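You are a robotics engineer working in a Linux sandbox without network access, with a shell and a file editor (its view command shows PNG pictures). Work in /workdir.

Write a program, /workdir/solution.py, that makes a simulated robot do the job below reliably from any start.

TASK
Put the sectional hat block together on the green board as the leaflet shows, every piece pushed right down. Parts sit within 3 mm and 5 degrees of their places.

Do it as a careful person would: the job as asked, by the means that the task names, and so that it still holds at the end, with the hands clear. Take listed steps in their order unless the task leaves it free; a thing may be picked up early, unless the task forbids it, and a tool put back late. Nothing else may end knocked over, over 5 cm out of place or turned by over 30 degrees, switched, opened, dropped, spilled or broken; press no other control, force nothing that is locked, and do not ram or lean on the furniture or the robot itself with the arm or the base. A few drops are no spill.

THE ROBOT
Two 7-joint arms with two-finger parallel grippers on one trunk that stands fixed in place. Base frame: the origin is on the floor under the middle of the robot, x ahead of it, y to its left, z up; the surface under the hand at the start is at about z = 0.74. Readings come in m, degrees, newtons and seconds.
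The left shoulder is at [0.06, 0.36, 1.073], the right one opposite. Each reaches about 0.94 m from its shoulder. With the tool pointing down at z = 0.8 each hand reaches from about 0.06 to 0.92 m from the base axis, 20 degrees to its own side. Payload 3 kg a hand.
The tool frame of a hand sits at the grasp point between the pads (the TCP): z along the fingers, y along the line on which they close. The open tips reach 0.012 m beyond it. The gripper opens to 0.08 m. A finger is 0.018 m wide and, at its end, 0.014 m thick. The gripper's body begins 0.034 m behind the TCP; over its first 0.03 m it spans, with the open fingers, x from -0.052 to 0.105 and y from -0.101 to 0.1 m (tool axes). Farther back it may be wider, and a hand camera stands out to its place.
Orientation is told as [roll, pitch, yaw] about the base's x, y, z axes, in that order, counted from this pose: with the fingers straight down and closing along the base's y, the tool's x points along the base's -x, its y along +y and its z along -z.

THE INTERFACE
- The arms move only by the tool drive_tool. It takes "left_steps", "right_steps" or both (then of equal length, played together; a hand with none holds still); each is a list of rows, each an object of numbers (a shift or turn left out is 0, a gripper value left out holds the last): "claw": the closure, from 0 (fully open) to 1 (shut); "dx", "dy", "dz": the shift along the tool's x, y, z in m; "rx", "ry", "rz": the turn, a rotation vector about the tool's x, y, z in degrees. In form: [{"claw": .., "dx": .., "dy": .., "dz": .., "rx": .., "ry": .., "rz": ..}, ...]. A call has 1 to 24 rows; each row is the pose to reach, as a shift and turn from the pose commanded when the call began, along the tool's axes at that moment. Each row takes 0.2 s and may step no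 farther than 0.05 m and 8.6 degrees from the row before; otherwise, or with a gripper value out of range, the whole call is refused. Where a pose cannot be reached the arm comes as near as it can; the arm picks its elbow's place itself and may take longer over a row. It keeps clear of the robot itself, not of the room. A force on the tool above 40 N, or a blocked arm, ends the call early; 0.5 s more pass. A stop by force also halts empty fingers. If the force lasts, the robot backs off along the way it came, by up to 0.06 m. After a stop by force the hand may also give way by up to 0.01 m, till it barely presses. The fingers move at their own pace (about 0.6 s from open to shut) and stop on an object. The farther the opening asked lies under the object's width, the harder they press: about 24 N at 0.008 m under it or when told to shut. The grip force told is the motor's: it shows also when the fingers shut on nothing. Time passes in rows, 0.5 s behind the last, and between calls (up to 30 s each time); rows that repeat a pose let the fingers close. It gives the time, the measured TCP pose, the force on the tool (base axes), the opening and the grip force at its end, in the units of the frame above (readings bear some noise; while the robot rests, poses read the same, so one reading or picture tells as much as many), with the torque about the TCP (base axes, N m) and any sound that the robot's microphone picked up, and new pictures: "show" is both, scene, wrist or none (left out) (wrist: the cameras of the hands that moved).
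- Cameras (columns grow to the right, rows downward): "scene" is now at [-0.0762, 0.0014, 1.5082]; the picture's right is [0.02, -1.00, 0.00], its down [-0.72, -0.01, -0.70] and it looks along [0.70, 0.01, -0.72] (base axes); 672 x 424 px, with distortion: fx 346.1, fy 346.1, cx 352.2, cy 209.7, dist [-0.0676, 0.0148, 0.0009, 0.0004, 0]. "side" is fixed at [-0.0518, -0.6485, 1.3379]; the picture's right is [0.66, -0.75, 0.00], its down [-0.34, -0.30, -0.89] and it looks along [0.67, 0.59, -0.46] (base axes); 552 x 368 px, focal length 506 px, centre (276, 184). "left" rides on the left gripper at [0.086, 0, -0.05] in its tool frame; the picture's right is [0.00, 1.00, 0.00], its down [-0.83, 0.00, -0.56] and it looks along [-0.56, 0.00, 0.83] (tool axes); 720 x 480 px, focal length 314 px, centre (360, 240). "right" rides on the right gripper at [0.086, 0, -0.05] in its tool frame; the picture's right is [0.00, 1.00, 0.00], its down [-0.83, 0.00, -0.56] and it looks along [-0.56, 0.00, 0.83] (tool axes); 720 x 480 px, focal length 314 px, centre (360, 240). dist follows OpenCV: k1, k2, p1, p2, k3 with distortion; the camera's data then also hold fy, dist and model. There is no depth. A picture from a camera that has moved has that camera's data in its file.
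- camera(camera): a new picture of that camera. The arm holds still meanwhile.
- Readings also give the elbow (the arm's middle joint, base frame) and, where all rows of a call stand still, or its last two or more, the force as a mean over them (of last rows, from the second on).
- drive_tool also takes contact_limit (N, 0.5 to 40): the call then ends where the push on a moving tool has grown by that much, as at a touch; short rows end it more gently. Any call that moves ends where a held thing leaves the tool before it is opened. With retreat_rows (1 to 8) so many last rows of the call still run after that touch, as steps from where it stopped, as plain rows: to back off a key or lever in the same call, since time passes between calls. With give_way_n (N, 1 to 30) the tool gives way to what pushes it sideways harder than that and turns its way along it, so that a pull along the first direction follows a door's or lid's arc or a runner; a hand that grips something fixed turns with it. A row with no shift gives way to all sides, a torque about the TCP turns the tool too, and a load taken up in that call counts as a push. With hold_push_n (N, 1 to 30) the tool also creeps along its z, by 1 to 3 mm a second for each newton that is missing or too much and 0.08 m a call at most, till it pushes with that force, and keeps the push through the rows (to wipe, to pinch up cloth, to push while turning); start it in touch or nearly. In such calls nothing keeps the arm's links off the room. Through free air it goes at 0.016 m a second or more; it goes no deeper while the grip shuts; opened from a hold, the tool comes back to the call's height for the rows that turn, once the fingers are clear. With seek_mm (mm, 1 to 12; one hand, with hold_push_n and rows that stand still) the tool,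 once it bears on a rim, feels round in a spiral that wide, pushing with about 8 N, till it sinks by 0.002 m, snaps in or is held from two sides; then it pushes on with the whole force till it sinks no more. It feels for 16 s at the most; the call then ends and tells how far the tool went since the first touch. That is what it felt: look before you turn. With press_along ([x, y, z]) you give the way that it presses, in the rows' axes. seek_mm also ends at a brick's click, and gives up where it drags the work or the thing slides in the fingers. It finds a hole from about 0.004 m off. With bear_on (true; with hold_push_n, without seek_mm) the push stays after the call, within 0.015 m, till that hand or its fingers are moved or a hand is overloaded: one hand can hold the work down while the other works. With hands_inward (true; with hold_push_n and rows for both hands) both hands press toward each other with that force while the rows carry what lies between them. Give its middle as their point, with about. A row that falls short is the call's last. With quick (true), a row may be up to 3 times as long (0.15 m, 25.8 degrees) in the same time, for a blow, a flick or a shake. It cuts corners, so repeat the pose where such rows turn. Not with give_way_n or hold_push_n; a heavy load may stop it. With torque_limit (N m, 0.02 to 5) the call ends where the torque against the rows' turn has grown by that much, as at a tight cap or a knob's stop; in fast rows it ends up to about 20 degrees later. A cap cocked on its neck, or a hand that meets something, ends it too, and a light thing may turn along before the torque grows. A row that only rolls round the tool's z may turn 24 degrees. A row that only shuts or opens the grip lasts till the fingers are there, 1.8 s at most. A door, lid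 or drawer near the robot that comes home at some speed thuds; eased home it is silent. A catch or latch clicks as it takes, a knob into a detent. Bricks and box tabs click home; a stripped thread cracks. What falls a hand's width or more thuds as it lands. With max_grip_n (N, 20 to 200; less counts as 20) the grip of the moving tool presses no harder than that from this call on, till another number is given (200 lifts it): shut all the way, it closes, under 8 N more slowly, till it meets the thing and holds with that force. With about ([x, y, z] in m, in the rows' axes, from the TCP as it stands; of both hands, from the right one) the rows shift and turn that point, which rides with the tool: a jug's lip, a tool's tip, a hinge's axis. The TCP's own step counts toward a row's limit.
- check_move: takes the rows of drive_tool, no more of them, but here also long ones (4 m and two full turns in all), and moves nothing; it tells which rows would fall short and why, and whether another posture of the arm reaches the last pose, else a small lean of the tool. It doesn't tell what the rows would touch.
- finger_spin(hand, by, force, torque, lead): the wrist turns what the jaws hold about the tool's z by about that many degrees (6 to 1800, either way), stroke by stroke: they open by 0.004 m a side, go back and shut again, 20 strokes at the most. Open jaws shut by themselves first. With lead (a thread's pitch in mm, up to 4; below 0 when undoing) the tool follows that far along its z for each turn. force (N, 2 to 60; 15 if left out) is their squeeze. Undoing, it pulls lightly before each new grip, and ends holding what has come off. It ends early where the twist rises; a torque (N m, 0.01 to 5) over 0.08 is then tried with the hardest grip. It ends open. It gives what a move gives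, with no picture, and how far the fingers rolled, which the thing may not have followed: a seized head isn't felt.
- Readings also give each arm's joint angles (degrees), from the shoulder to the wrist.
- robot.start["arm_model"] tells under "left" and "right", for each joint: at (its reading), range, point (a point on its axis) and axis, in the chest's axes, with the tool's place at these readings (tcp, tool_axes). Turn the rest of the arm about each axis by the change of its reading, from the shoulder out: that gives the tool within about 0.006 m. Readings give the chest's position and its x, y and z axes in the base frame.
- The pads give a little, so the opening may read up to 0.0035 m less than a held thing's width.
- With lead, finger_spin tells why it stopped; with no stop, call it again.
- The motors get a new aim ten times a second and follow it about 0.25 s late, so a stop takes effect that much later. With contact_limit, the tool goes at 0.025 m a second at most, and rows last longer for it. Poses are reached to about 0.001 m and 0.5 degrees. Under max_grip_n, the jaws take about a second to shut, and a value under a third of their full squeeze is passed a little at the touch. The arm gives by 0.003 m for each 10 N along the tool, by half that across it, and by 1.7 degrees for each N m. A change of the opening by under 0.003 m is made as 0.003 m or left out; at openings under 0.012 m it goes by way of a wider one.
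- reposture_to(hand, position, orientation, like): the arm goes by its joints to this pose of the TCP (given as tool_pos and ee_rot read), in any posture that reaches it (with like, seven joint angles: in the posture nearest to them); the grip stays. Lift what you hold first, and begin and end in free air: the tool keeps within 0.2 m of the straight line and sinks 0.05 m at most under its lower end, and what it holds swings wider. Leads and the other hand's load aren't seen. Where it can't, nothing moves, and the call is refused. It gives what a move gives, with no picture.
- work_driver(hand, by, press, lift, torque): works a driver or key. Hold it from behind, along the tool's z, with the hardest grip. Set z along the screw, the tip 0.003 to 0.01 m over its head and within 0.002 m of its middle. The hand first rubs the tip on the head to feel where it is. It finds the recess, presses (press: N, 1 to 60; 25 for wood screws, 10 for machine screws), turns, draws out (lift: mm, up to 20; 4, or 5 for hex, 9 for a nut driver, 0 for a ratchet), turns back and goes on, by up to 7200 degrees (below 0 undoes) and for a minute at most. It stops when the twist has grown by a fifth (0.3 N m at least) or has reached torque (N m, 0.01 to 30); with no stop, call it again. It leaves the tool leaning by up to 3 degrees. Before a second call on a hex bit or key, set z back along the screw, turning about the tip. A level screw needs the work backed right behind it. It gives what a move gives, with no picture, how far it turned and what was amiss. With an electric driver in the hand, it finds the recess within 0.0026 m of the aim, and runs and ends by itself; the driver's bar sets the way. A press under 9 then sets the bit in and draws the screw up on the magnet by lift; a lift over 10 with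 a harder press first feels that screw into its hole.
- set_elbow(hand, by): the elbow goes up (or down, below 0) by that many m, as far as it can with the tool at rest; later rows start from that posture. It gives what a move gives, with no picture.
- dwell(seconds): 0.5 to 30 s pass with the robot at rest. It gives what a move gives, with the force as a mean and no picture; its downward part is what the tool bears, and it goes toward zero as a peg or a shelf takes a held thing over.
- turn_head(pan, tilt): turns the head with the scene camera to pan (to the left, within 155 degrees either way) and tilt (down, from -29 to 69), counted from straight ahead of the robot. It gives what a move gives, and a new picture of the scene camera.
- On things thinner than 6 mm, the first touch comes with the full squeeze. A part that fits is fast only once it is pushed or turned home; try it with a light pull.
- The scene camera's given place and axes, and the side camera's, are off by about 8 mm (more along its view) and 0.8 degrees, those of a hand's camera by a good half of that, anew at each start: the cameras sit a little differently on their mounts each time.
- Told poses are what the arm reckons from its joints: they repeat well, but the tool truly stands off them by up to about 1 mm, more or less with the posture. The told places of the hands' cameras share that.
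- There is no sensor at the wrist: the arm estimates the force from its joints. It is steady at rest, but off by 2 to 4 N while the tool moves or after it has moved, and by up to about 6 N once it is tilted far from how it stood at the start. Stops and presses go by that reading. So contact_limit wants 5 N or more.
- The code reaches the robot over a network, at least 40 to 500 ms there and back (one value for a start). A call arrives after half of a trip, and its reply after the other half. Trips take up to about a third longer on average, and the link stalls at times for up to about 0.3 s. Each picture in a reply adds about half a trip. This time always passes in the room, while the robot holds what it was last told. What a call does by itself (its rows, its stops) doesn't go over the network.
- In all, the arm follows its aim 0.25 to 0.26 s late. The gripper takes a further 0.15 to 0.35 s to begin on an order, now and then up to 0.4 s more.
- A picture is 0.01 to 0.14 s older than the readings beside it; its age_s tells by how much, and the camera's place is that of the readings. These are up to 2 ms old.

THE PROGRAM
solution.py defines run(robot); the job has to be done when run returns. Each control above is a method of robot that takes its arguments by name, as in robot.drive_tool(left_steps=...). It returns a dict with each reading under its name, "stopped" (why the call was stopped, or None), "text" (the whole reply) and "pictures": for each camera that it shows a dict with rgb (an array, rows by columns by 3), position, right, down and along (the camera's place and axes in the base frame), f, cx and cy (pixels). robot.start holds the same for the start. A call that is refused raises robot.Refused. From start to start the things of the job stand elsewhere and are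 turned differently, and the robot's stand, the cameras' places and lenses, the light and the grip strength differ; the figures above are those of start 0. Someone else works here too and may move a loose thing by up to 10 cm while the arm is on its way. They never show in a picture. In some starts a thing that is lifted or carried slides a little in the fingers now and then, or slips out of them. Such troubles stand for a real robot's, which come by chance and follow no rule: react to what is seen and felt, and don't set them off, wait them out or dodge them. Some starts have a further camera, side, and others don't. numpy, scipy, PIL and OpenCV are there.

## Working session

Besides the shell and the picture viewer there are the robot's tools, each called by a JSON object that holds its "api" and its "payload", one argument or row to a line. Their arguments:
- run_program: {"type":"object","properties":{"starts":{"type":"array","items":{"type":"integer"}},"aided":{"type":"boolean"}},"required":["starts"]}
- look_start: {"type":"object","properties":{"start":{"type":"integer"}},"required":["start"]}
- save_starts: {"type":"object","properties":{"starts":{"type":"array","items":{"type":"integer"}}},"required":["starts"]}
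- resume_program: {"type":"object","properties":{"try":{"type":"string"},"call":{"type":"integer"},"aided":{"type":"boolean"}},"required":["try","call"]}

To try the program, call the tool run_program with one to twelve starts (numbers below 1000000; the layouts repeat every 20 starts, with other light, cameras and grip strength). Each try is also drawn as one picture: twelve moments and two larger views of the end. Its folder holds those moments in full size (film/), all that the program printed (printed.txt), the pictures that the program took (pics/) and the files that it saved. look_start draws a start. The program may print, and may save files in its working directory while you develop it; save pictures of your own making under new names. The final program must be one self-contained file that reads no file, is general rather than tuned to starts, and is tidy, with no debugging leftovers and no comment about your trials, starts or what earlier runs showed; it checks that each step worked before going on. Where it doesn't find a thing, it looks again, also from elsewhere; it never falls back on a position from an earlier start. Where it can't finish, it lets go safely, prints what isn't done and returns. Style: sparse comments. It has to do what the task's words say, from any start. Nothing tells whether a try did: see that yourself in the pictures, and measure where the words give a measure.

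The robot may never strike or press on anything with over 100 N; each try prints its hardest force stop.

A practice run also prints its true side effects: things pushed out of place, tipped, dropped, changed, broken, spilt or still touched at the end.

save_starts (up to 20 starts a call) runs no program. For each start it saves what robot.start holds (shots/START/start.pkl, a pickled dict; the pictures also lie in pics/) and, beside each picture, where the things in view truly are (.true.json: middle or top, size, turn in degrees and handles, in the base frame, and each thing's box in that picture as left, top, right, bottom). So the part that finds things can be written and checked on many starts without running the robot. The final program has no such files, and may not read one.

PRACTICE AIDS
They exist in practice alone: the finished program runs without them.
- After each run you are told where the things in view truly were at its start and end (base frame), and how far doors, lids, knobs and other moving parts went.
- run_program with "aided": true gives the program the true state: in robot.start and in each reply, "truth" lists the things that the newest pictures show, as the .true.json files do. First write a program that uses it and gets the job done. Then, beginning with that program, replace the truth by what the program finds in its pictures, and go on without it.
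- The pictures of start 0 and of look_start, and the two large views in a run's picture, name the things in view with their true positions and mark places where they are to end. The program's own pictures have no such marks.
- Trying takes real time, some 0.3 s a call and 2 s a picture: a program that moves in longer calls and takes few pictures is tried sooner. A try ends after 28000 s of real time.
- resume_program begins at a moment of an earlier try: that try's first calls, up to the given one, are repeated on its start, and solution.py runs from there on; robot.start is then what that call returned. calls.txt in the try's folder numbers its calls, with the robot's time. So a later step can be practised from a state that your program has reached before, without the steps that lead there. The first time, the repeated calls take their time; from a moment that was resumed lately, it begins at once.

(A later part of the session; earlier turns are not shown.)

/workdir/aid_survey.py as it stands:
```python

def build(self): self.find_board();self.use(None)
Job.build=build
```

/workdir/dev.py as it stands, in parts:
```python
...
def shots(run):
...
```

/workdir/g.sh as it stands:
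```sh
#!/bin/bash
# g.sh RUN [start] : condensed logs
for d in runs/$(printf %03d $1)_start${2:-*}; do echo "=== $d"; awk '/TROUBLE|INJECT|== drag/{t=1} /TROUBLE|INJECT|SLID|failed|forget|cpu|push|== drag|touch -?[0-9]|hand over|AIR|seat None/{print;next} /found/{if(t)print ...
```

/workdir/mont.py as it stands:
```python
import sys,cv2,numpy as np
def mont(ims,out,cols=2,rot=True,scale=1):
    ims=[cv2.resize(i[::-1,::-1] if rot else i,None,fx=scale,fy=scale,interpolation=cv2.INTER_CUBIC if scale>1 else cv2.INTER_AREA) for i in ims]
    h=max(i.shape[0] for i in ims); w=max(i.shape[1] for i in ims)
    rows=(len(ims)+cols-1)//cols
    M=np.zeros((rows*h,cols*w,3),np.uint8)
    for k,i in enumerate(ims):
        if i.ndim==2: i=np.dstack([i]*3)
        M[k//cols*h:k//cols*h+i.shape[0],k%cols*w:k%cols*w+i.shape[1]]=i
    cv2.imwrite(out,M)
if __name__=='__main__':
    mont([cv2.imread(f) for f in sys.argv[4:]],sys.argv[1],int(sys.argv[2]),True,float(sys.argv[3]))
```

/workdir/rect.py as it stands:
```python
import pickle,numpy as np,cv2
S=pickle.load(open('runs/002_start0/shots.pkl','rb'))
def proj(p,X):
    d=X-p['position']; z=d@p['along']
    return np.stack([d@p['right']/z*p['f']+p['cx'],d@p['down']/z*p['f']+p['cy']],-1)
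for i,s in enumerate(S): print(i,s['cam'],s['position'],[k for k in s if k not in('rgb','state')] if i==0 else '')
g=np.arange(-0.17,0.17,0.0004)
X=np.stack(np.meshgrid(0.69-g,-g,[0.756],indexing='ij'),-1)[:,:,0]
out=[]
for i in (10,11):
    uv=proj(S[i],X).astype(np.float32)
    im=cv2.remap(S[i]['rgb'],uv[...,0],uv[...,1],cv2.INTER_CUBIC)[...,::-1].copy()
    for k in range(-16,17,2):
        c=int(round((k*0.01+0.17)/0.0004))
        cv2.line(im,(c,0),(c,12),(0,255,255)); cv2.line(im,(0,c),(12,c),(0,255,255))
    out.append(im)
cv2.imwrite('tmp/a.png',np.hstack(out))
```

```bash
cd /workdir && cat dbg.py aid.py inject.py; cat dev.py show.py
```

```text
import pickle, time
OFF={'long brim piece':90,'short brim piece':0,'crown end piece':0,'crown side piece':90,'crown wedge':90,'sizing slip':0}
SH={s.name:s for s in LEAFLET_ORDER}
def truth_pose(t): return flat_pose(t['centre'][0],t['centre'][1],t['foot_top_z'][0],t['yaw']+OFF[t['name']])
def fmt(p):
    u=untwist(inverse(flat_pose(*p[:3,3],yaw_of(p)))@p)
    return '(%.1f %.1f %.1f) yaw %.1f tilt %.1f %.1f'%(*(p[:3,3]*1000),yaw_of(p),u[3],u[4])
def mm(u): return np.round(np.array(u)*[1e3,1e3,1e3,1,1,1],1).tolist()
SHOTS=[];CALLS=[0];JL=open('joints.txt','w')
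LOG=open('log.txt','w')
def log(*a): print('[%d]'%CALLS[0],*a,file=LOG,flush=True)
class Proxy:
    def __init__(s,robot): s.r=robot;s.start=robot.start;s.Refused=robot.Refused;s.last=None
    def __getattr__(s,name):
        def f(**kw):
            CALLS[0]+=1;s.last=getattr(s.r,name)(**kw)
            for side in ('left','right'):
                if side+'_steps' in kw or kw.get('hand')==side:
                    JL.write('%d %s %s %s %s %s el %s\n'%(CALLS[0],name[:5],side[0],[round(x*1e3) for x in s.last[side+'_tool_pos']],[round(x) for x in s.last[side+'_ee_rot']],[round(x) for x in s.last[side+'_joint angles']],[round(x*1e3) for x in s.last[side+'_elbow']]));JL.flush()
                    for l in s.last['text'].split('\n'):
                        if l.startswith(side+' hand'): log('   short:',l[:200])
            if s.last['stopped']: log('   stop:',s.last['stopped'][:150])
            snd=[l for l in s.last['text'].split('\n') if not l.startswith(('left','right','chest','head','time','stop','taken'))]
            if snd: log('   text:',str(snd)[:300])
            return s.last
        return f
def st(arm):
    r=arm.reply
    return 'F %s open %.1f t %.0f'%(r[arm.side+'_force'],arm.opening*1000,r['time_s'])
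_look=Arm.look
def look(arm):
    import sys
    v=_look(arm);v.truth=arm.robot.last.get('truth');f=sys._getframe(1)
    tag=f.f_code.co_name
    if tag=='look_around': tag=f.f_back.f_code.co_name
    SHOTS.append(dict(call=CALLS[0],tag=tag,side=arm.side,mount=arm.mount,balance=arm.balance,tool=v.tool,opening=arm.opening,truth=v.truth,board=arm.board,
       load=arm.load and (arm.load.piece.shape.name,arm.load.held),pieces=[(p.shape.name,p.pose,p.seat) for p in JOB[0].pieces]))
    return v
Arm.look=look
JOB=[]
def describe(self,plan):
    G=plan.piece.shape.grasps[plan.grasp];e=plan.ending
    log('==',plan.piece.shape.name,'seat',e.seat,plan.arm.side,'cost %.1f'%plan.cost,'G',(G[:3,3]*1e3).round().astype(int).tolist(),'ax',np.abs(G[:3,1]).argmax(),'tool',plan.arm.angles(plan.piece.pose@G).round().astype(int).tolist(),'skew',plan.skew,'AIR '+fmt(plan.air) if plan.air is not None else '','from',fmt(plan.piece.pose))
Job.describe=describe
_go=Arm.go
def go(arm,goal,*a,**k):
    try: _go(arm,goal,*a,**k)
    except Trouble:
        log('   go failed: at',(arm.pose[:3,3]*1e3).round().tolist(),arm.angles(arm.pose).round().tolist(),'goal',(goal[:3,3]*1e3).round().tolist(),arm.angles(goal).round().tolist(),'strain',arm.strain(arm.pose).round(1),arm.strain(goal).round(1),arm.reply[arm.side+'_joint angles']);raise
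Arm.go=go
def near_truth(views,shape,pose,d=.03):
    T=[t for v in views for t in (v.truth or []) if t['name']==shape.name]
    T=[t for t in T if np.linalg.norm(np.array(t['centre'])-apply(pose,[0,0,shape.height/2]))<d]
    return min(T,key=lambda t:np.linalg.norm(np.array(t['centre'])-apply(pose,[0,0,shape.height/2]))) if T else None
def terr(t,shape,pose):
    if t is None: return 'none'
    return 'd %s yaw %.1f tilt %s/%.1f'%(((apply(pose,[0,0,shape.height/2])-t['centre'])*1e3).round(1).tolist(),wrap(yaw_of(pose)-t['yaw']-OFF[shape.name],180 if shape is WEDGE else 360),t['tilt'],tilt_of(pose))
def found(self,piece,support,views): log('  found',piece.shape.name,fmt(piece.pose),round(support,2),terr(near_truth(views,piece.shape,piece.pose),piece.shape,piece.pose))
def check_held(self,arm,view):
    p=view.tool@arm.load.held;sh=arm.load.piece.shape
    if view.truth: log('    truth',terr(near_truth([view],sh,p),sh,p))
def check_seated(self,piece,views):
    if views and views[0].truth: log('    seated truth',terr(near_truth(views,piece.shape,piece.pose),piece.shape,piece.pose))
Bench.found,Job.check_held,Job.check_seated=found,check_held,check_seated
def run(robot):
    t=time.process_time()
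    try:
        JOB.append(Job(Proxy(robot)));JOB[0].build()
    finally:
        pickle.dump(SHOTS,open('shots.pkl','wb'));log('cpu',time.process_time()-t,'seated',len(JOB[0].seated()))
RNG=[None];DONE=Counter()
_travel=Arm.travel
def travel(arm,relief,goal,opening=None):
    if arm.load:
        sh=arm.load.piece.shape
        if RNG[0] is None: RNG[0]=np.random.default_rng(int(abs(JOB[0].board[0,3])*1e7)+SEED)
        if DONE[sh]<1 and RNG[0].random()<CHANCE[sh.name]:
            DONE[sh]+=1
            stops=arm.route(relief,goal,None);arm.rise(stops[0,2]-arm.pose[2,3])
            poses=np.array(poses_along([arm.coordinates(arm.aim),*stops[1:],arm.coordinates(goal)],.02))
            h=np.clip((poses@arm.load.held)[:,2,3]-TABLE_Z-.014,.0005,1);k=max(RNG[0].choice(len(h),p=h/h.sum())-2,1)
            arm.drive(poses[:max(k-3,1)]);load,arm.load=arm.load,None
            back=inverse(arm.aim);idx=list(range(max(k-3,1),k+4))
            rows=[dict(zip(("dx","dy","dz","rx","ry","rz"),untwist(back@poses[min(i,len(poses)-1)]).tolist()),claw=1.0 if i<k else 1-(load.width+.008)/.08) for i in idx]
            arm.read(arm.robot.drive_tool(**{arm.side+'_steps':rows}));log('INJECT',sh.name,fmt(poses[min(k+2,len(poses)-1)]@load.held))
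            arm.rise(.04);arm.grip(0);arm.grip(0);arm.load=load;arm.check_load();return
    return _travel(arm,relief,goal,opening)
Arm.travel=travel
SEED=0
CHANCE={'long brim piece':.4,'short brim piece':.4,'crown end piece':.5,'crown side piece':.5,'crown wedge':.7,'sizing slip':.5}
import glob,pickle,time,json
exec(''.join(open(f).read() for f in sorted(glob.glob('/workdir/src/*.py'))))
exec(open('/workdir/dbg.py').read())
from mont import mont
def load_view(run,s):
    base=s['file'][:-4]
    j=json.load(open(base+'.json'));j['rgb']=cv2.imread(base+'.png')[...,::-1]
    v=View(j,s['mount'],s.get('balance',1.0));v.tool=s['tool'];v.truth=s['truth'];v.meta=s
    for c in finger_corners(s['opening']): v.solids.append((hull_planes(c+0.0015*np.sign(c-c.mean(0))),v.tool))
    v.fingers=finger_mask(v,s['opening'])
    return v
def finger_mask(v,o):
    M=np.zeros(v.rgb.shape[:2],np.uint8)
    for c in finger_corners(o):
        cv2.fillConvexPoly(M,cv2.convexHull(v.project(apply(v.tool,c+.003*np.sign(c-c.mean(0)))).round().astype(np.int32)),1)
    return M
def shots(run):
    S=pickle.load(open(run+'/shots.pkl','rb'))
    F=[f for f in glob.glob(run+'/pics/*.png') if f.endswith(('left.png','right.png')) and '/000_' not in f]
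    F.sort(key=lambda f:int(f.split('/')[-1].split('_')[0]))
    for s,f in zip(S,F[len(F)-len(S):] if len(F)>len(S) else F): s['file']=f
    S=[s for s in S if 'file' in s]
    if 'balance' not in S[0]:
        for side in ('left','right'):
            b=[q['board'] for q in S if q['side']==side and q['board'] is not None]
            if not b: continue
            bal=table_tint([load_view(0,s) for s in S if s['side']==side and s['tag']=='find_board'],b[0])
            for s in S:
                if s['side']==side: s['balance']=bal
    return S
def R(n,st='*'): return glob.glob('/workdir/runs/%03d_start%s'%(n,st))[0]
def log(*a): print(*a)
def draw(view,items,scale=2,gamma=0.8):
    im=(255*np.clip(view.rgb[...,::-1]/255,0,1)**gamma).astype(np.uint8)
    im=cv2.resize(im,None,fx=scale,fy=scale,interpolation=cv2.INTER_CUBIC)
    for shape,pose in items:
        if shape is None: P=apply(pose,LINE_POINTS)
        elif isinstance(shape,np.ndarray): P=apply(pose,shape)
        else: P=apply(pose,shape.points[vis(shape,apply(inverse(pose),view.pose[:3,3]))])
        for u in (view.project(P)+.5)*scale-.5:
            cv2.circle(im,tuple(np.round(u*16).astype(int)),12,(255,255,0),-1,cv2.LINE_AA,4)
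    return im
def all_truth(S):
    T={}
    for s in S:
        for t in s['truth'] or []:
            if t['name'] in SH and not any(t['name']==u['name'] and np.linalg.norm(np.subtract(t['centre'],u['centre']))<.01 for u in T.values()): T[len(T)]=t
    return [Piece(SH[t['name']],truth_pose(t)) for t in T.values()]
def label_image(v,pieces):
    L=np.full(v.rgb.shape[:2],255,np.uint8)
    for k in np.argsort([-np.linalg.norm(p.pose[:3,3]-v.pose[:3,3]) for p in pieces]):
        p=pieces[k]
        if ((p.pose[:3,3]-v.pose[:3,3])@v.pose[:3,2])<.05: continue
        for part in (brim_parts(p.shape.rings.shape[1]//2) if len(p.shape.solids)>1 else [slice(None)]):
            px=v.project(apply(p.pose,p.shape.rings[:,part].reshape(-1,3)))
            cv2.fillConvexPoly(L,cv2.convexHull(px.round().astype(np.int32)),int(k))
    for c in finger_corners(v.meta['opening']):
        px=v.project(apply(v.tool,c+.003*np.sign(c-c.mean(0))));cv2.fillConvexPoly(L,cv2.convexHull(px.round().astype(np.int32)),254)
    return L

def vis(shape,eye):
    r=shape.visible(eye);return r[0] if isinstance(r,tuple) else r
exec(open('/workdir/dev.py').read())
import sys
# show.py RUN START call... (prefix o for overlays, e.g. o120)
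S=shots(R(int(sys.argv[1]),sys.argv[2]));ims=[]
for a in sys.argv[3:]:
    for s in S:
        if s['call']==int(a.lstrip('o')):
            v=load_view(0,s);it=[]
            if a[0]=='o':
                if s['load']: it.append((SH[s['load'][0]],v.tool@s['load'][1]))
                else: it+=[(SH[a],b) for a,b,c in s['pieces']]
            ims.append(draw(v,it,1.25 if len(sys.argv)<8 else .85))
            if v.truth and s['load']:
                p=v.tool@s['load'][1];print(a,fmt(p),[(t['centre'],t['yaw'],t['tilt'],t['foot_top_z']) for t in v.truth if t['name']==s['load'][0] and np.linalg.norm(np.array(t['centre'])-p[:3,3])<.1])
mont(ims,'/workdir/tmp/m.png',2 if len(ims)<5 else 3,True,1)
```

```bash
cd /workdir && cp -r src src_v4 && W=170 ./g.sh 26 1; W=170 ./g.sh 26 3; W=170 ./g.sh 26 8 | tail -40
```

```text
=== runs/026_start1
[88] INJECT long brim (635.2 40.9 798.0) yaw 12.7 tilt -0.0 -0.0
[91] TROUBLE the long brim slipped 
[107]   found long brim (505.5 -30.7 757.3) yaw -179.6 tilt 0.5 -0.6 0.76 d [-1.3, -0.5, -0.7] yaw 0.4 tilt 0/0.8
[145] TROUBLE the long brim did not go down
[162]   found long brim (352.5 -28.5 739.8) yaw -149.9 tilt -0.0 -0.0 0.87 d [0.5, 0.5, -0.2] yaw 0.1 tilt 0/0.0
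[203] TROUBLE the long brim did not go down
[228]   found long brim (353.8 -30.2 739.5) yaw -149.5 tilt -0.0 -0.0 0.88 d [0.8, -0.2, -0.5] yaw -0.5 tilt 0/0.0
[267] TROUBLE the long brim did not go down
[293]   found long brim (353.5 -30.4 739.7) yaw -150.0 tilt -0.0 -0.0 0.87 d [0.5, -0.4, -0.3] yaw -0.0 tilt 0/0.0
[333] TROUBLE the long brim did not go down
[355]   found long brim (353.4 -28.9 739.7) yaw -150.0 tilt -0.0 -0.0 0.89 d [0.4, 0.1, -0.3] yaw 0.0 tilt 0/0.0
[376]   held [-0.1, -0.0, -0.3, 0.5, 2.6, -0.2] 0.62 [-0.1, 0.0, -0.3, 0.7, 2.7, -0.3] 0.74 SLID
[397] TROUBLE the long brim did not go down
[420]   found long brim (353.6 -29.8 739.7) yaw -149.8 tilt -0.0 -0.0 0.87 d [0.6, 0.2, -0.3] yaw -0.8 tilt 0/0.0
[460] TROUBLE the long brim did not go down
[484]   found long brim (353.2 -29.8 739.9) yaw -149.7 tilt 0.0 0.0 0.87 d [0.2, 0.2, -0.1] yaw -0.7 tilt 0/0.0
[525] TROUBLE the long brim did not go down
[549]   found long brim (353.9 -29.3 739.7) yaw -150.1 tilt -0.0 -0.0 0.88 d [-0.1, -0.3, -0.3] yaw -0.1 tilt 0/0.0
[589] TROUBLE the long brim did not go down
[612]   found long brim (353.8 -29.4 739.7) yaw -150.3 tilt -0.0 -0.0 0.89 d [-0.2, -0.4, -0.3] yaw -0.3 tilt 0/0.0
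[653] TROUBLE the long brim did not go down
[676]   found long brim (353.7 -29.5 739.7) yaw -150.1 tilt -0.0 -0.0 0.89 d [-0.3, 0.5, -0.3] yaw -0.1 tilt 0/0.0
[715] TROUBLE the long brim did not go down
[737]   found long brim (353.6 -29.2 739.7) yaw -149.6 tilt -0.0 -0.0 0.89 d [0.6, -0.2, -0.3] yaw -0.6 tilt 0/0.0
[780] TROUBLE the long brim did not go down
[804]   found long brim (351.8 -31.0 739.6) yaw -150.4 tilt -0.0 -0.0 0.86 d [-0.2, -0.0, -0.4] yaw -0.4 tilt 0/0.0
[844] TROUBLE the long brim did not go down
[844] cpu 102.13978415499999 seated 1
=== runs/026_start3
[64] INJECT long brim (600.0 20.5 797.9) yaw 179.8 tilt 0.0 0.0
[67] TROUBLE the long brim slipped 
[78]   found long brim (576.4 22.3 757.2) yaw -179.9 tilt 0.0 -0.5 0.8 d [-0.5, 0.3, -0.8] yaw 0.1 tilt 0/0.5
[140] INJECT short brim (625.8 160.4 797.3) yaw 89.8 tilt 0.0 -0.0
[143] TROUBLE the short brim slipped 
[154]   found short brim (598.4 180.3 750.4) yaw 97.5 tilt 2.4 19.0 0.73 d [0.4, 0.2, -0.3] yaw -0.5 tilt 19/19.2
[245] INJECT end (615.6 68.5 801.9) yaw 90.3 tilt 0.0 -0.0
[248] TROUBLE the end slipped 
[261]   found end (548.6 88.9 769.0) yaw 161.8 tilt 8.1 89.6 0.83 d [0.2, -0.2, 0.0] yaw -85.2 tilt 90/90.0
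[261] == end seat 90 left cost 44.9 G [-19, -30, 37] ax 2 tool [67, 29, 0] skew 0 AIR (442.7 22.8 828.1) yaw -107.2 tilt 0.0 45.0 from (548.6 88.9 769.0) yaw 161.8 tilt 8
[276]   hand over 8.6 gap 3.4 [ 0. 17. 48.]
[347] INJECT side (649.0 19.3 807.8) yaw -179.7 tilt 0.0 0.0
[350] TROUBLE the side slipped 
[364]   found side (650.2 27.1 770.6) yaw 179.3 tilt 0.1 -28.5 0.6 d [1.1, -0.1, -0.4] yaw -0.7 tilt 28/28.5
[364] == drag side left [-0.097 -0.026  0.   ] 0.0 from (650.2 27.1 770.6) yaw 179.3 tilt 0.1 -28.5
[367]   touch 0.1 F [-2.7, 0.3, 1.2] open 0.0 t 705
[489] TROUBLE a side is nowhere to be seen
[614] TROUBLE a side is nowhere to be seen
[736] TROUBLE a side is nowhere to be seen
[736] cpu 302.734203724 seated 7
=== runs/026_start8
[61] INJECT long brim (518.5 217.9 780.8) yaw 90.3 tilt -0.2 -0.2
[64] TROUBLE the long brim slipped 
[79]   found long brim (565.0 217.5 739.3) yaw 90.3 tilt 0.0 -0.0 0.83 d [0.0, 0.5, -0.7] yaw 0.3 tilt 0/0.0
[149] INJECT short brim (592.2 129.5 799.9) yaw 89.9 tilt 0.0 0.0
[152] TROUBLE the short brim slipped 
[163]   found short brim (595.5 267.9 739.4) yaw -98.3 tilt -0.0 0.0 0.83 d [0.5, -0.1, -0.6] yaw -0.3 tilt 180/0.0
[238] INJECT end (497.8 -186.9 760.2) yaw 115.8 tilt 0.0 -0.3
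[241] TROUBLE the end slipped 
[252]   found end (516.7 -180.7 740.0) yaw 96.3 tilt 0.0 -0.0 0.82 d [-0.3, -0.7, 0.5] yaw -0.7 tilt 0/0.0
[317] INJECT side (634.7 -45.6 852.9) yaw -0.6 tilt -0.0 -0.0
[320] TROUBLE the side slipped 
[330]   forget side (680.4 -205.8 740.0) yaw -11.1 tilt 0.0 0.0
[330]   found side (735.2 -171.8 763.2) yaw -88.1 tilt 90.0 0.0 0.54 d [-1.3, -1.0, -1.9] yaw -178.1 tilt 93/90.0
[353]   found side (679.0 -243.6 739.8) yaw 44.5 tilt 0.0 0.0 0.7 d [-2.0, -1.6, 0.3] yaw -0.5 tilt 0/0.0
[353] == drag side right [-0.1  0.   0. ] 0.4 from (735.2 -171.8 763.2) yaw -88.1 tilt 90.0 0.0
[356]   touch 1.9 F [0.0, -1.2, 2.3] open 0.0 t 657
[369]   found side (697.8 -156.8 762.7) yaw -81.1 tilt 90.0 0.0 0.72 d [-0.3, 0.4, -0.3] yaw -158.1 tilt 90/90.0
[369] == drag side right [-0.087 -0.05   0.   ] 0.0 from (697.8 -156.8 762.7) yaw -81.1 tilt 90.0 0.0
[372]   touch 0.7 F [0.8, 0.4, 1.3] open 0.0 t 705
[385]   found side (681.8 -163.4 762.9) yaw -82.1 tilt 90.0 -0.0 0.71 d [-0.4, -0.6, -0.1] yaw -159.1 tilt 90/90.0
[385] == side seat None left cost 18.0 G [2, 8, 62] ax 0 tool [-172, 42, 0] skew 3  from (681.8 -163.4 762.9) yaw -82.1 tilt 90.0 -0.0
[416] cpu 104.74887492500001 seated 6
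  File "solution.py", line 1673, in run
    JOB.append(Job(Proxy(robot)));JOB[0].build()
                                  ~~~~~~~~~~~~^^
  File "solution.py", line 1596, in build
    self.advance(shape)
    ~~~~~~~~~~~~^^^^^^^
  File "solution.py", line 1561, in advance
    self.pick(plan)
```

```bash
cd /workdir && grep -n -A60 "== sizing" runs/026_start7/log.txt | cut -c1-190 | head -120
```

```text
169:[423] == sizing slip seat 90 right cost 3.6 G [0, 0, 76] ax 0 tool [29, 0, 0] skew 0  from (591.2 -373.9 745.3) yaw -61.1 tilt 0.0 -0.0
170-[426]   pre [-0.5, -1.0, -0.0, -0.0, 0.0, -0.0] 0.83
171-[428]   pre [-0.4, -0.7, -0.1, -0.0, 0.0, 0.0] 0.84
172-[433]   shut [0.1, -0.0, -0.4, 0.1, 0.2, 0.0] 0.84 0.0051
173-[437]   held [0.0, -0.0, 0.2, 0.1, -0.2, -0.2] 0.71 [1.1, -0.0, -0.4, 0.1, -2.1, -0.2] 0.81 SLID
174-[437]     truth d [-0.0, 0.7, 0.5] yaw 0.4 tilt 0/2.1
175-[437]   board [0.7, -0.1, -0.1, 0.0, 0.0, -0.0] 0.57
176-[440]    stop: stopped in row 15 (right hand): the force on the tool changed by as much as was asked; the commanded pose now lies on the row's line, as far along as 
177-[440]   down early 12.8 [0.1, -0.4, 74.3, 0.2, -0.4, -0.2] F [0.2, -1.8, -0.5] open 5.1 t 879
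178-[442]   held [-0.5, 0.1, 0.1, 0.8, -1.1, -0.1] 0.65 [7.4, 0.1, 0.4, -0.1, -3.1, -0.0] 0.73 SLID
179-[442]     truth d [6.9, -0.4, -0.6] yaw 0.4 tilt 1/3.3
180-[442]   board [0.8, 0.2, -0.0, -0.0, 0.0, -0.0] 0.5
181-[444]   held [-0.4, 0.0, -0.2, -0.0, -0.2, -0.1] 0.68 [-7.7, 0.1, 0.5, 1.1, 1.6, 0.0] 0.76 
182-[444]     truth d [5.9, -0.9, 0.5] yaw 0.4 tilt 3/0.3
183-[444]   board [0.8, 0.3, -0.0, -0.0, 0.0, -0.1] 0.49
184-[447]    stop: stopped in row 14 (right hand): the force on the tool changed by as much as was asked; the commanded pose now lies on the row's line, as far along as 
185-[447]   down early 13.6 [0.7, -2.3, 74.5, -0.1, -1.6, -0.3] F [0.5, -2.9, -1.1] open 5.3 t 891
186-[449]   held [-0.6, -0.0, 0.3, -0.1, -1.9, 0.0] 0.74 [-5.8, -0.1, -3.1, 0.5, -5.2, 0.2] 0.82 SLID
187-[449]     truth d [-1.3, -0.3, 2.5] yaw -0.1 tilt 3/5.6
188-[449]   board [0.4, -0.1, -0.0, -0.0, 0.0, 0.0] 0.54
189-[451]   held [0.3, -0.0, 0.1, 0.1, 0.3, -0.0] 0.47 [-0.1, -0.0, 0.8, 0.3, 1.0, 0.1] 0.78 SLID
190-[451]     truth d [-0.3, 0.3, 1.0] yaw 0.5 tilt 5/1.0
191-[451]   board [0.4, -0.1, -0.0, -0.0, 0.0, 0.0] 0.52
192-[454]    stop: stopped in row 14 (right hand): the force on the tool changed by as much as was asked; the commanded pose now lies on the row's line, as far along as 
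193-[454]   down early 15.5 [2.1, -1.4, 75.6, -0.2, -2.4, -0.3] F [0.6, -3.1, 0.8] open 5.3 t 903
194-[456]   held [-0.3, -0.0, 0.4, 0.6, -1.5, 0.1] 0.73 [-0.4, 0.1, 1.7, 0.0, -2.3, -0.0] 0.92 SLID
195-[456]     truth d [0.4, -0.1, -0.3] yaw 0.0 tilt 3/3.2
196-[456]   board [0.5, 0.2, -0.0, -0.0, 0.0, 0.0] 0.47
197-[458]   held [-0.0, -0.0, -0.0, 0.1, 0.4, -0.0] 0.89 [-0.9, 0.0, 1.1, -0.0, 2.3, -0.1] 0.92 
198-[458]     truth d [0.6, -0.1, -0.7] yaw 0.6 tilt 2/0.6
199-[458]   board [0.3, -0.1, -0.0, -0.0, 0.0, 0.0] 0.5
200-[461]    stop: stopped in row 15 (right hand): the force on the tool changed by as much as was asked; the commanded pose now lies on the row's line, as far along as 
201-[461]   down early 14.0 [-0.3, -1.2, 74.0, -0.1, -0.6, -0.1] F [0.5, -3.2, -1.2] open 5.3 t 913
202-[462] TROUBLE the sizing slip did not go down
203-[466]   held [-0.1, 0.0, 0.3, -0.1, -1.4, -0.1] 0.97 [0.1, 0.0, 0.5, -0.2, -2.1, -0.2] 0.98 
204-[466]     truth d [0.7, -0.4, -1.3] yaw 0.0 tilt 1/1.3
205-[472]    short: right hand out of reach, approached as far as the arm can: row 1
206-[476]    short: left hand out of reach, approached as far as the arm can: row 1
207-[479]    short: left hand out of reach, approached as far as the arm can: row 1
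208-[484]   found sizing slip (470.7 17.5 740.0) yaw -0.7 tilt 0.0 -0.0 0.66 d [-0.3, -0.5, 0.5] yaw -0.7 tilt 0/0.0
209:[484] == sizing slip seat 90 right cost 3.6 G [0, 0, 76] ax 0 tool [29, 0, 0] skew 0  from (608.7 -405.1 745.3) yaw -61.1 tilt 0.0 0.0
210-[488]   pre [-0.0, -0.9, -0.0, -0.0, 0.0, 0.0] 0.86
211-[490]   pre [-0.1, -1.1, -0.1, -0.0, 0.0, -0.0] 0.86
212-[495]   shut [-0.1, 0.1, -0.6, 0.1, 0.3, 0.0] 0.82 0.0051
213-[499]   held [0.1, -0.0, 0.1, 0.0, 1.1, -0.1] 0.68 [0.2, 0.0, 0.5, 0.0, 1.1, -0.2] 0.72 
214-[499]     truth d [1.0, -0.2, -0.8] yaw 0.8 tilt 2/1.3
215-[499]   board [0.8, -0.0, -0.0, -0.0, 0.0, 0.0] 0.56
216-[503]   down early 11.1 [0.7, 2.3, 11.0, 0.2, 0.2, 0.1] F [0.1, -2.7, -0.2] open 5.1 t 1006
217-[509]   press -0.1 F [-1.5, -2.8, 4.9] open 0.0 t 1015
218-[512]   inspect [-0.6, 1.2, 0.0, -0.0, -0.0, 0.0] 0.67
219-[512]     seated truth d [1.8, 0.2, 0.3] yaw 0.3 tilt 0/0.0
220:[512] == sizing slip seat -90 left cost 3.6 G [0, 0, 76] ax 0 tool [-91, 0, 0] skew 0  from (470.7 17.5 740.0) yaw -0.7 tilt 0.0 -0.0
221-[517]   pre [-0.3, 0.1, 0.0, -0.0, -0.0, 0.0] 0.73
222-[519]   pre [-0.7, 0.0, 0.0, 0.0, -0.0, 0.1] 0.74
223-[524]   shut [-0.3, -0.2, -0.1, -0.1, -0.7, -0.0] 0.48 0.0051
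224-[527] INJECT sizing slip (545.3 -6.7 844.4) yaw -16.9 tilt -0.0 -0.6
225-[530] TROUBLE the sizing slip slipped out of the fingers
226-[537]    short: right hand out of reach, approached as far as the arm can: row 1
227-[542]   found sizing slip (503.7 -13.7 742.5) yaw 5.3 tilt -2.0 74.4 0.52 d [-0.5, -0.4, -0.5] yaw 5.3 tilt 74/74.4
228-[542] == drag sizing slip left [-0.  -0.1  0. ] 0.2 from (503.7 -13.7 742.5) yaw 5.3 tilt -2.0 74.4
229-[545]    short: left hand out of reach, approached as far as the arm can: row 1
230-[547]    stop: stopped in row 11 (left hand): the force on the tool changed by as much as was asked; the commanded pose now lies on the row's line, as far along as t
231-[547]   touch -2.0 F [-1.2, 1.6, 1.3] open 0.0 t 1100
232-[548]   dragged [1.1, -100.2, 2.9, -0.1, -0.4, -0.3] F [-1.5, 1.9, 8.0] open 0.0 t 1105
233-[555]    short: right hand out of reach, approached as far as the arm can: row 1
234-[562]   found sizing slip (502.5 -102.1 739.2) yaw 0.5 tilt 0.3 68.9 0.56 d [-0.5, -0.0, 0.8] yaw 0.5 tilt 73/68.9
235-[562] == drag sizing slip left [-0.026 -0.015  0.   ] 0.0 from (502.5 -102.1 739.2) yaw 0.5 tilt 0.3 68.9
236-[567]    stop: stopped in row 13 (left hand): the force on the tool changed by as much as was asked; the commanded pose now lies on the row's line, as far along as t
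237-[567]   touch -4.5 F [-1.8, -1.9, 2.4] open 0.0 t 1157
238-[568]   dragged [26.7, -15.5, 13.2, -0.0, -0.1, -0.2] F [0.7, -0.2, 0.1] open 0.0 t 1160
239-[576]    short: right hand out of reach, approached as far as the arm can: row 1
240-[583]   found sizing slip (491.4 -105.8 742.9) yaw -0.1 tilt -0.0 90.0 0.81 d [-0.1, 0.1, -0.1] yaw -19.1 tilt 90/90.0
241:[583] == sizing slip seat -90 right cost 51.9 G [-10, -30, 37] ax 2 tool [90, 0, 0] skew 0 AIR (414.1 -36.3 826.5) yaw 87.5 tilt 4.7 45.1 from (491.4 -105.8 742.9) yaw -0.1 tilt -0.0 90.
242-[586]   pre [0.1, -0.8, 0.2, -0.1, -0.0, 0.0] 0.74
243-[588]   pre [0.8, -0.4, 0.1, -0.1, -0.0, 0.0] 0.7
244-[593]   shut [0.5, 0.4, 0.9, -0.2, -0.0, 0.0] 0.71 0.0739
245-[596]    short: right hand out of reach, approached as far as the arm can: row 1
246-[597]   held [-0.2, -0.0, 0.1, -0.0, -0.0, -0.0] 0.55 [-0.3, -0.0, 0.2, -0.1, -0.0, -0.0] 0.56 
247-[597]     truth d [-0.0, 0.7, -0.5] yaw -2.6 tilt 45/45.4
248-[597]   hand over 11.0 gap 4.5 [-184.   -4.   45.]
249-[599]    short: left hand out of reach, approached as far as the arm can: row 1
250-[600]    short: left hand out of reach, approached as far as the arm can: row 2 (row 2: joint 2, 4 at its end (1 is at the shoulder); short by 0.007 m and 3.0 degrees)
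251-[601]    short: left hand out of reach, approached as far as the arm can: row 1
252-[603]    short: left hand out of reach, approached as far as the arm can: row 1
253-[605]   pre [-0.3, 0.4, -0.9, 0.2, 0.0, -0.4] 0.83
254-[610]   shut [1.1, -0.0, 0.0, -0.0, -0.2, -0.9] 0.46 0.0051
255-[614]    short: right hand out of reach, approached as far as the arm can: row 1
256-[615]    short: right hand out of reach, approached as far as the arm can: row 3 (row 3: joint 5, 6 at its end (1 is at the shoulder); short by 0.004 m and 2.0 degrees)
257-[616]    short: right hand out of reach, approached as far as the arm can: row 1
258-[617]    short: right hand out of reach, approached as far as the arm can: row 1 (row 1: joint 5, 6 at its end (1 is at the shoulder); short by 0.003 m and 1.0 degrees)
259-[618]    short: right hand out of reach, approached as far as the arm can: row 1
260-[619]    short: right hand out of reach, approached as far as the arm can: row 1 (row 1: joint 5, 6 at its end (1 is at the shoulder); short by 0.003 m and 1.0 degrees)
261-[620]    short: right hand out of reach, approached as far as the arm can: row 1
262-[621]    short: right hand out of reach, approached as far as the arm can: row 1 (row 1: joint 5, 6 at its end (1 is at the shoulder); short by 0.004 m and 2.0 degrees)
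263-[622]    short: right hand out of reach, approached as far as the arm can: row 1
264-[624]   held [-0.0, 0.0, 0.1, -0.2, -0.6, -0.4] 0.66 [-7.1, -0.3, 3.2, 0.2, 4.1, 0.1] 0.83 SLID
265-[624]     truth d [-4.8, 1.8, 0.0] yaw -1.3 tilt 45/44.9
266-[626]    short: left hand out of reach, approached as far as the arm can: row 1
267-[628]    short: left hand out of reach, approached as far as the arm can: row 1
268-[632]   held [0.1, 0.1, -0.0, -0.0, 0.1, -0.0] 0.89 [-0.5, 0.1, 0.4, -0.0, 0.4, -0.0] 0.91 
269-[632]     truth d [3.4, -1.0, 0.7] yaw -0.2 tilt 4/0.2
270-[632]   board [0.0, 0.4, -0.1, -0.0, 0.0, 0.0] 0.54
271-[635]    stop: stopped in row 15 (left hand): the force on the tool changed by as much as was asked; the commanded pose now lies on the row's line, as far along as t
272-[635]   down early 10.5 [-1.3, 1.7, 71.5, 0.3, 0.1, 0.0] F [-0.9, -0.5, 0.1] open 5.3 t 1300
273-[637]   held [0.0, -0.0, 0.0, 0.3, 0.5, -0.5] 0.75 [1.5, -0.0, -0.6, 0.2, -0.3, -0.6] 0.75 
274-[637]     truth d [5.4, -2.1, -2.4] yaw -0.8 tilt 1/0.7
275-[637]   board [0.2, 0.3, -0.1, 0.0, 0.0, 0.0] 0.53
276-[641]   down early 10.7 [-0.3, 1.4, 11.7, -0.5, 0.1, 0.1] F [1.5, -0.9, 5.1] open 5.3 t 1313
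277-[647]    stop: stopped in row 8 (left hand): the force on the tool changed by as much as was asked; the commanded pose now lies on the row's line, as far along as th
278-[647]   press 14.2 F [0.0, -0.3, 0.5] open 0.0 t 1322
279-[648]   push 13.7 F [-8.0, 1.5, 25.4] open 0.0 t 1325
280-[652]   inspect [-0.7, -1.4, 0.0, 0.0, 0.0, 0.1] 0.68
281-[652]     seated truth d [5.0, -1.9, -12.7] yaw -0.4 tilt 11/0.0
282-[652] TROUBLE the sizing slip is not down in its place
283-[658]    short: right hand out of reach, approached as far as the arm can: row 1
284-[663]    short: right hand out of reach, approached as far as the arm can: row 1
285-[666]   found sizing slip (678.4 -6.3 769.9) yaw -89.7 tilt -10.6 -0.6 0.68 d [-0.7, 0.1, -1.3] yaw 0.3 tilt 11/10.6
286:[666] == sizing slip seat -90 right cost 3.9 G [0, -15, 76] ax 0 tool [0, 11, -1] skew 0  from (678.4 -6.3 769.9) yaw -89.7 tilt -10.6 -0.6
287-[669]   pre [-0.4, 0.8, 0.4, 0.1, 0.2, -0.1] 0.86
288-[671]   pre [-0.1, 0.7, 0.4, 0.3, 0.1, -0.1] 0.85
```

```bash
cd /workdir && ls; cat t20.py; echo ----; cat t_p2.py; echo ----; cat t19.py
```

```text
aid.py
aid_survey.py
ba.py
build.sh
cal0.pkl
dbg.py
dev.py
ed.py
exp1.py
exp2.py
exp3.py
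exp4.py
exp5.py
exp6.py
exp7.py
exp8.py
exp9.py
explib.py
fitm.py
g.sh
inject.py
joints.txt
log.txt
mont.py
pics
rect.py
runs
shots
show.py
solution.py
src
src_v1
src_v2
src_v3
src_v4
start0
t10.py
t11.py
t12.py
t13.py
t14.py
t15.py
t16.py
t17.py
t18.py
t19.py
t2.py
t20.py
t21.py
t22.py
t23.py
t3.py
t4.py
t5.py
t6.py
t7.py
t8.py
t9.py
t_board.py
t_p2.py
t_plan.py
tmp
exec(open('t_p2.py').read().split("if __name__")[0])
for st_,call,sh in (('14',110,LONG_BRIM),('2',299,SIDE),('15',449,SLIP)):
    job=job_at(23,st_,call)
    for p in job.loose(sh):
        print(st_,fmt(p.pose),'rests',p.rests(),job.open_seats(sh))
        rel=job.relief(p)
        for a in job.arms:
            tools=p.pose@sh.grasps
            pc=pose_costs(a,tools)
            print(' ',a.side,'pose ok',np.isfinite(pc).sum(),[ (int(np.isfinite(t).sum()),round(t.min(),1)) for t in [pick_costs(a,rel,sh,p.pose,k) for k in range(5)]])
            ok=np.isfinite(pc)
            if ok.any():
                room=rel.clearance(tools[ok],hand_points(sh.widths[ok]+.012));print('   room',np.sort(room)[::-1][:5].round(4))
    im=np.clip((job.relief().heights-.74)/.13*255,0,255).astype(np.uint8)[150:500,100:700][::-1,::-1]
    cv2.imwrite(f'tmp/rel{st_}.png',im)
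ims=[cv2.imread(f'tmp/rel{s}.png') for s in ('14','2','15')]
cv2.imwrite('tmp/m.png',np.vstack(ims))
----
exec(open('dev.py').read())
import sys
class Rob: pass
def job_at(run,st,call):
    S=pickle.load(open(R(run,st)+'/shots.pkl','rb'))
    r=Rob();r.start=pickle.load(open(f'shots/{int(st)%20}/start.pkl','rb'))
    job=Job(r);s=[s for s in S if s['call']<=call][-1]
    for a in job.arms: a.board=[q['board'] for q in S if q['side']==a.side and q['board'] is not None][-1]
    job.board=job.arms[1].board
    job.pieces=[Piece(SH[a],b,c) for a,b,c in s['pieces']]
    return job
if __name__=='__main__':
  for st_,call,sh in (('6',263,WEDGE),('12',282,WEDGE),('13',226,SIDE)):
    job=job_at(22,st_,call)
    p=[p for p in job.pieces if p.shape is sh and p.seat is None][0];seat=job.open_seats(sh)[0]
    print(st_,fmt(p.pose),seat)
    for a in job.arms:
        t=pick_costs(a,job.relief(),sh,p.pose);g=seat_pose(a.board,sh,seat);q=place_costs(a,job.relief(p),sh,g,sh.drop)
        print(a.side,'pick',np.isfinite(t).sum(),t.min(),'place',np.isfinite(q).sum(),q.min(), release_height(job.relief(p),g@sh.grasps,sh.widths).min())
----
exec(open('t_plan.py').read())
rng=np.random.default_rng(int(sys.argv[1]))
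CASES={'slip':(SLIP,[(0,90,0),(0,-90,0)]),'side':(SIDE,[(0,90,0),(0,-90,0),(90,0,0)]),'wedge':(WEDGE,[(0,90,0),(90,0,0),(180,0,0)]),'end':(END,[(0,90,0),(0,-90,0)])}
for name in sys.argv[2:]:
  shape,turns=CASES[name]
  for tr in turns:
    out=[];t0=time.time()
    for n in range(10):
        job=layout(int(rng.choice([0,1,2,3,4,5,6,7,8,9,10,11,12,13,14,15,17,18,19])))
        for sh in LEAFLET_ORDER[:LEAFLET_ORDER.index(shape)]:
            for p,q in zip(job.loose(sh),sh.seats): p.pose,p.seat=seat_pose(job.board,sh,q),q
        piece=job.loose(shape)[0];bare=job.relief(piece)
        while True:
            pose=laid_flat(shape,shift(*apply(job.board,[rng.uniform(-.2,.1),rng.uniform(-.48,-.15),0]))@turn(z=rng.uniform(0,360))@turn(*tr)@shift(*-shape.core))
            if bare.clearance(pose,shape.skin)>-.001: break
        piece.pose=pose
        P=Planner(job.arms,job.board,bare,piece);plan=cheapest(P.plan(q) for q in shape.seats)
        if np.isinf(plan.cost): out.append('X' if all(np.isinf(t.min()) for t in P.taking.values()) else 'x');continue
        out.append(('H' if plan.air is not None else '')+('D' if plan.ending.seat is None else 'S')+'%.0f'%plan.cost+('k' if plan.skew else ''))
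        if n==0: job.describe(plan)
    print(name,tr,' '.join(out),'t%.1f'%((time.time()-t0)/10),flush=True)
```

```bash
cd /workdir && mkdir -p old && mv exp*.py t[0-9].py t1[0-8].py t2[2-3].py ba.py fitm.py rect.py aid_survey.py old/ && cat t_plan.py | head -30 && sed -n '/== drag/,/TROUBLE/p' runs/026_start3/log.txt | cut -c1-160 | head -20 && python show.py 26 3 374 376 378 380 2>&1 | tail -3; python - <<'E'
import pickle
S=pickle.load(open('/workdir/runs/026_start3/shots.pkl','rb'))
print([(s['call'],s['tag']) for s in S if 350<s['call']<400])
E
```

```text
exec(open('dev.py').read())
import sys
BO={0:(.69,.02),3:(.69,.02),7:(.69,.02),12:(.69,.02),13:(.69,.02),1:(.59,-.03),4:(.59,-.03),2:(.64,-.13),10:(.64,-.13),5:(.59,-.08),14:(.59,-.08),16:(.59,-.08),6:(.64,.07),8:(.59,.02),9:(.69,.07),11:(.69,-.03),17:(.69,-.03),15:(.74,.02),18:(.64,.02),19:(.69,-.08)}
class Rob: pass
def layout(s):
    r=Rob();r.start=pickle.load(open(f'shots/{s}/start.pkl','rb'))
    job=Job(r);job.board=flat_pose(BO[s][0]+.002,BO[s][1],.758,0)
    for a in job.arms:a.board=job.board
    T={}
    for f in glob.glob(f'shots/{s}/pics/*.true.json'):
        j=json.load(open(f)); j=j if isinstance(j,list) else j.get('things',j)
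        for t in j:
            if t['name'] in SH: T[(t['name'],tuple(t['centre']))]=t
    job.pieces=[Piece(SH[t['name']],truth_pose(t)) for t in T.values()]
    job.slots=[p.pose for p in job.loose(SLIP)]
    return job
if __name__=='__main__' and sys.argv[0]=='t_plan.py':
 for s in map(int,sys.argv[1:]):
    job=layout(s)
    t0=time.time();out=[]
    for shape in LEAFLET_ORDER:
        while job.open_seats(shape):
            try: plan=job.plan(shape)
            except Trouble as e:
                print(s,'FAIL',e)
                job.pieces=[p for p in job.pieces if p.shape is not shape]+[Piece(shape,seat_pose(job.board,shape,q),q) for q in shape.seats];continue
            e=plan.ending;G=shape.grasps[plan.grasp]
            early=release_height(job.relief(plan.piece),e.goal@G,shape.widths[plan.grasp])
            out.append('%s%.0f'%('' if e.seat is not None else 'D',plan.cost)+('k' if plan.skew else '')+('(y%d z%d p%d e%d)'%(G[1,3]*1e3,G[2,3]*1e3,tilt_of(G@TOOL_DOWN),early*1e3) if plan.cost>5.5 and shape is not WEDGE else ''))
            plan.piece.pose,plan.piece.seat=e.goal,e.seat
[364] == drag crown side piece left [-0.097 -0.026  0.   ] 0.0 from (650.2 27.1 770.6) yaw 179.3 tilt 0.1 -28.5
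[367]    stop: stopped in row 11 (left hand): the force on the tool changed by as much as was asked; the commanded pose now lies on the row's line, as far along
[367]   touch 0.1 F [-2.7, 0.3, 1.2] open 0.0 t 705
[368]   dragged [25.7, -95.7, 3.0, -0.2, 0.0, -0.1] F [-1.6, 0.7, 2.2] open 0.0 t 710
[397]    short: left hand out of reach, approached as far as the arm can: row 1
[423]    short: right hand out of reach, approached as far as the arm can: row 1
[445]    short: left hand out of reach, approached as far as the arm can: row 1
[452]    short: right hand out of reach, approached as far as the arm can: row 1
[469]    short: right hand out of reach, approached as far as the arm can: row 1
[489] TROUBLE a crown side piece is nowhere to be seen
  File "/workdir/mont.py", line 4, in mont
    h=max(i.shape[0] for i in ims); w=max(i.shape[1] for i in ims)
ValueError: max() iterable argument is empty
[(355, 'scan'), (357, 'scan'), (360, 'scan'), (362, 'scan'), (364, 'scan'), (371, 'scan'), (373, 'scan'), (375, 'scan'), (377, 'scan'), (379, 'scan'), (381, 'scan'), (383, 'scan'), (385, 'scan'), (387, 'scan'), (389, 'scan'), (391, 'scan'), (393, 'scan'), (395, 'scan'), (398, 'scan')]
```

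```bash
cd /workdir && python show.py 26 3 371 373 377 379 && python - <<'E'
import pickle
S=pickle.load(open('/workdir/runs/026_start3/shots.pkl','rb'))
for s in S:
  if s['call']==371: print([t for t in s['truth'] if 'side' in t['name']])
E
```

```text
[{'name': 'crown side piece', 'centre': [0.739, 0.02, 0.795], 'size': [0.046, 0.054, 0.075], 'yaw': -90.0, 'tilt': 0, 'foot_top_z': [0.758, 0.833]}, {'name': 'crown side piece', 'centre': [0.633, 0.019, 0.81], 'size': [0.046, 0.054, 0.075], 'yaw': 92.0, 'tilt': 27, 'foot_top_z': [0.761, 0.859]}]
```

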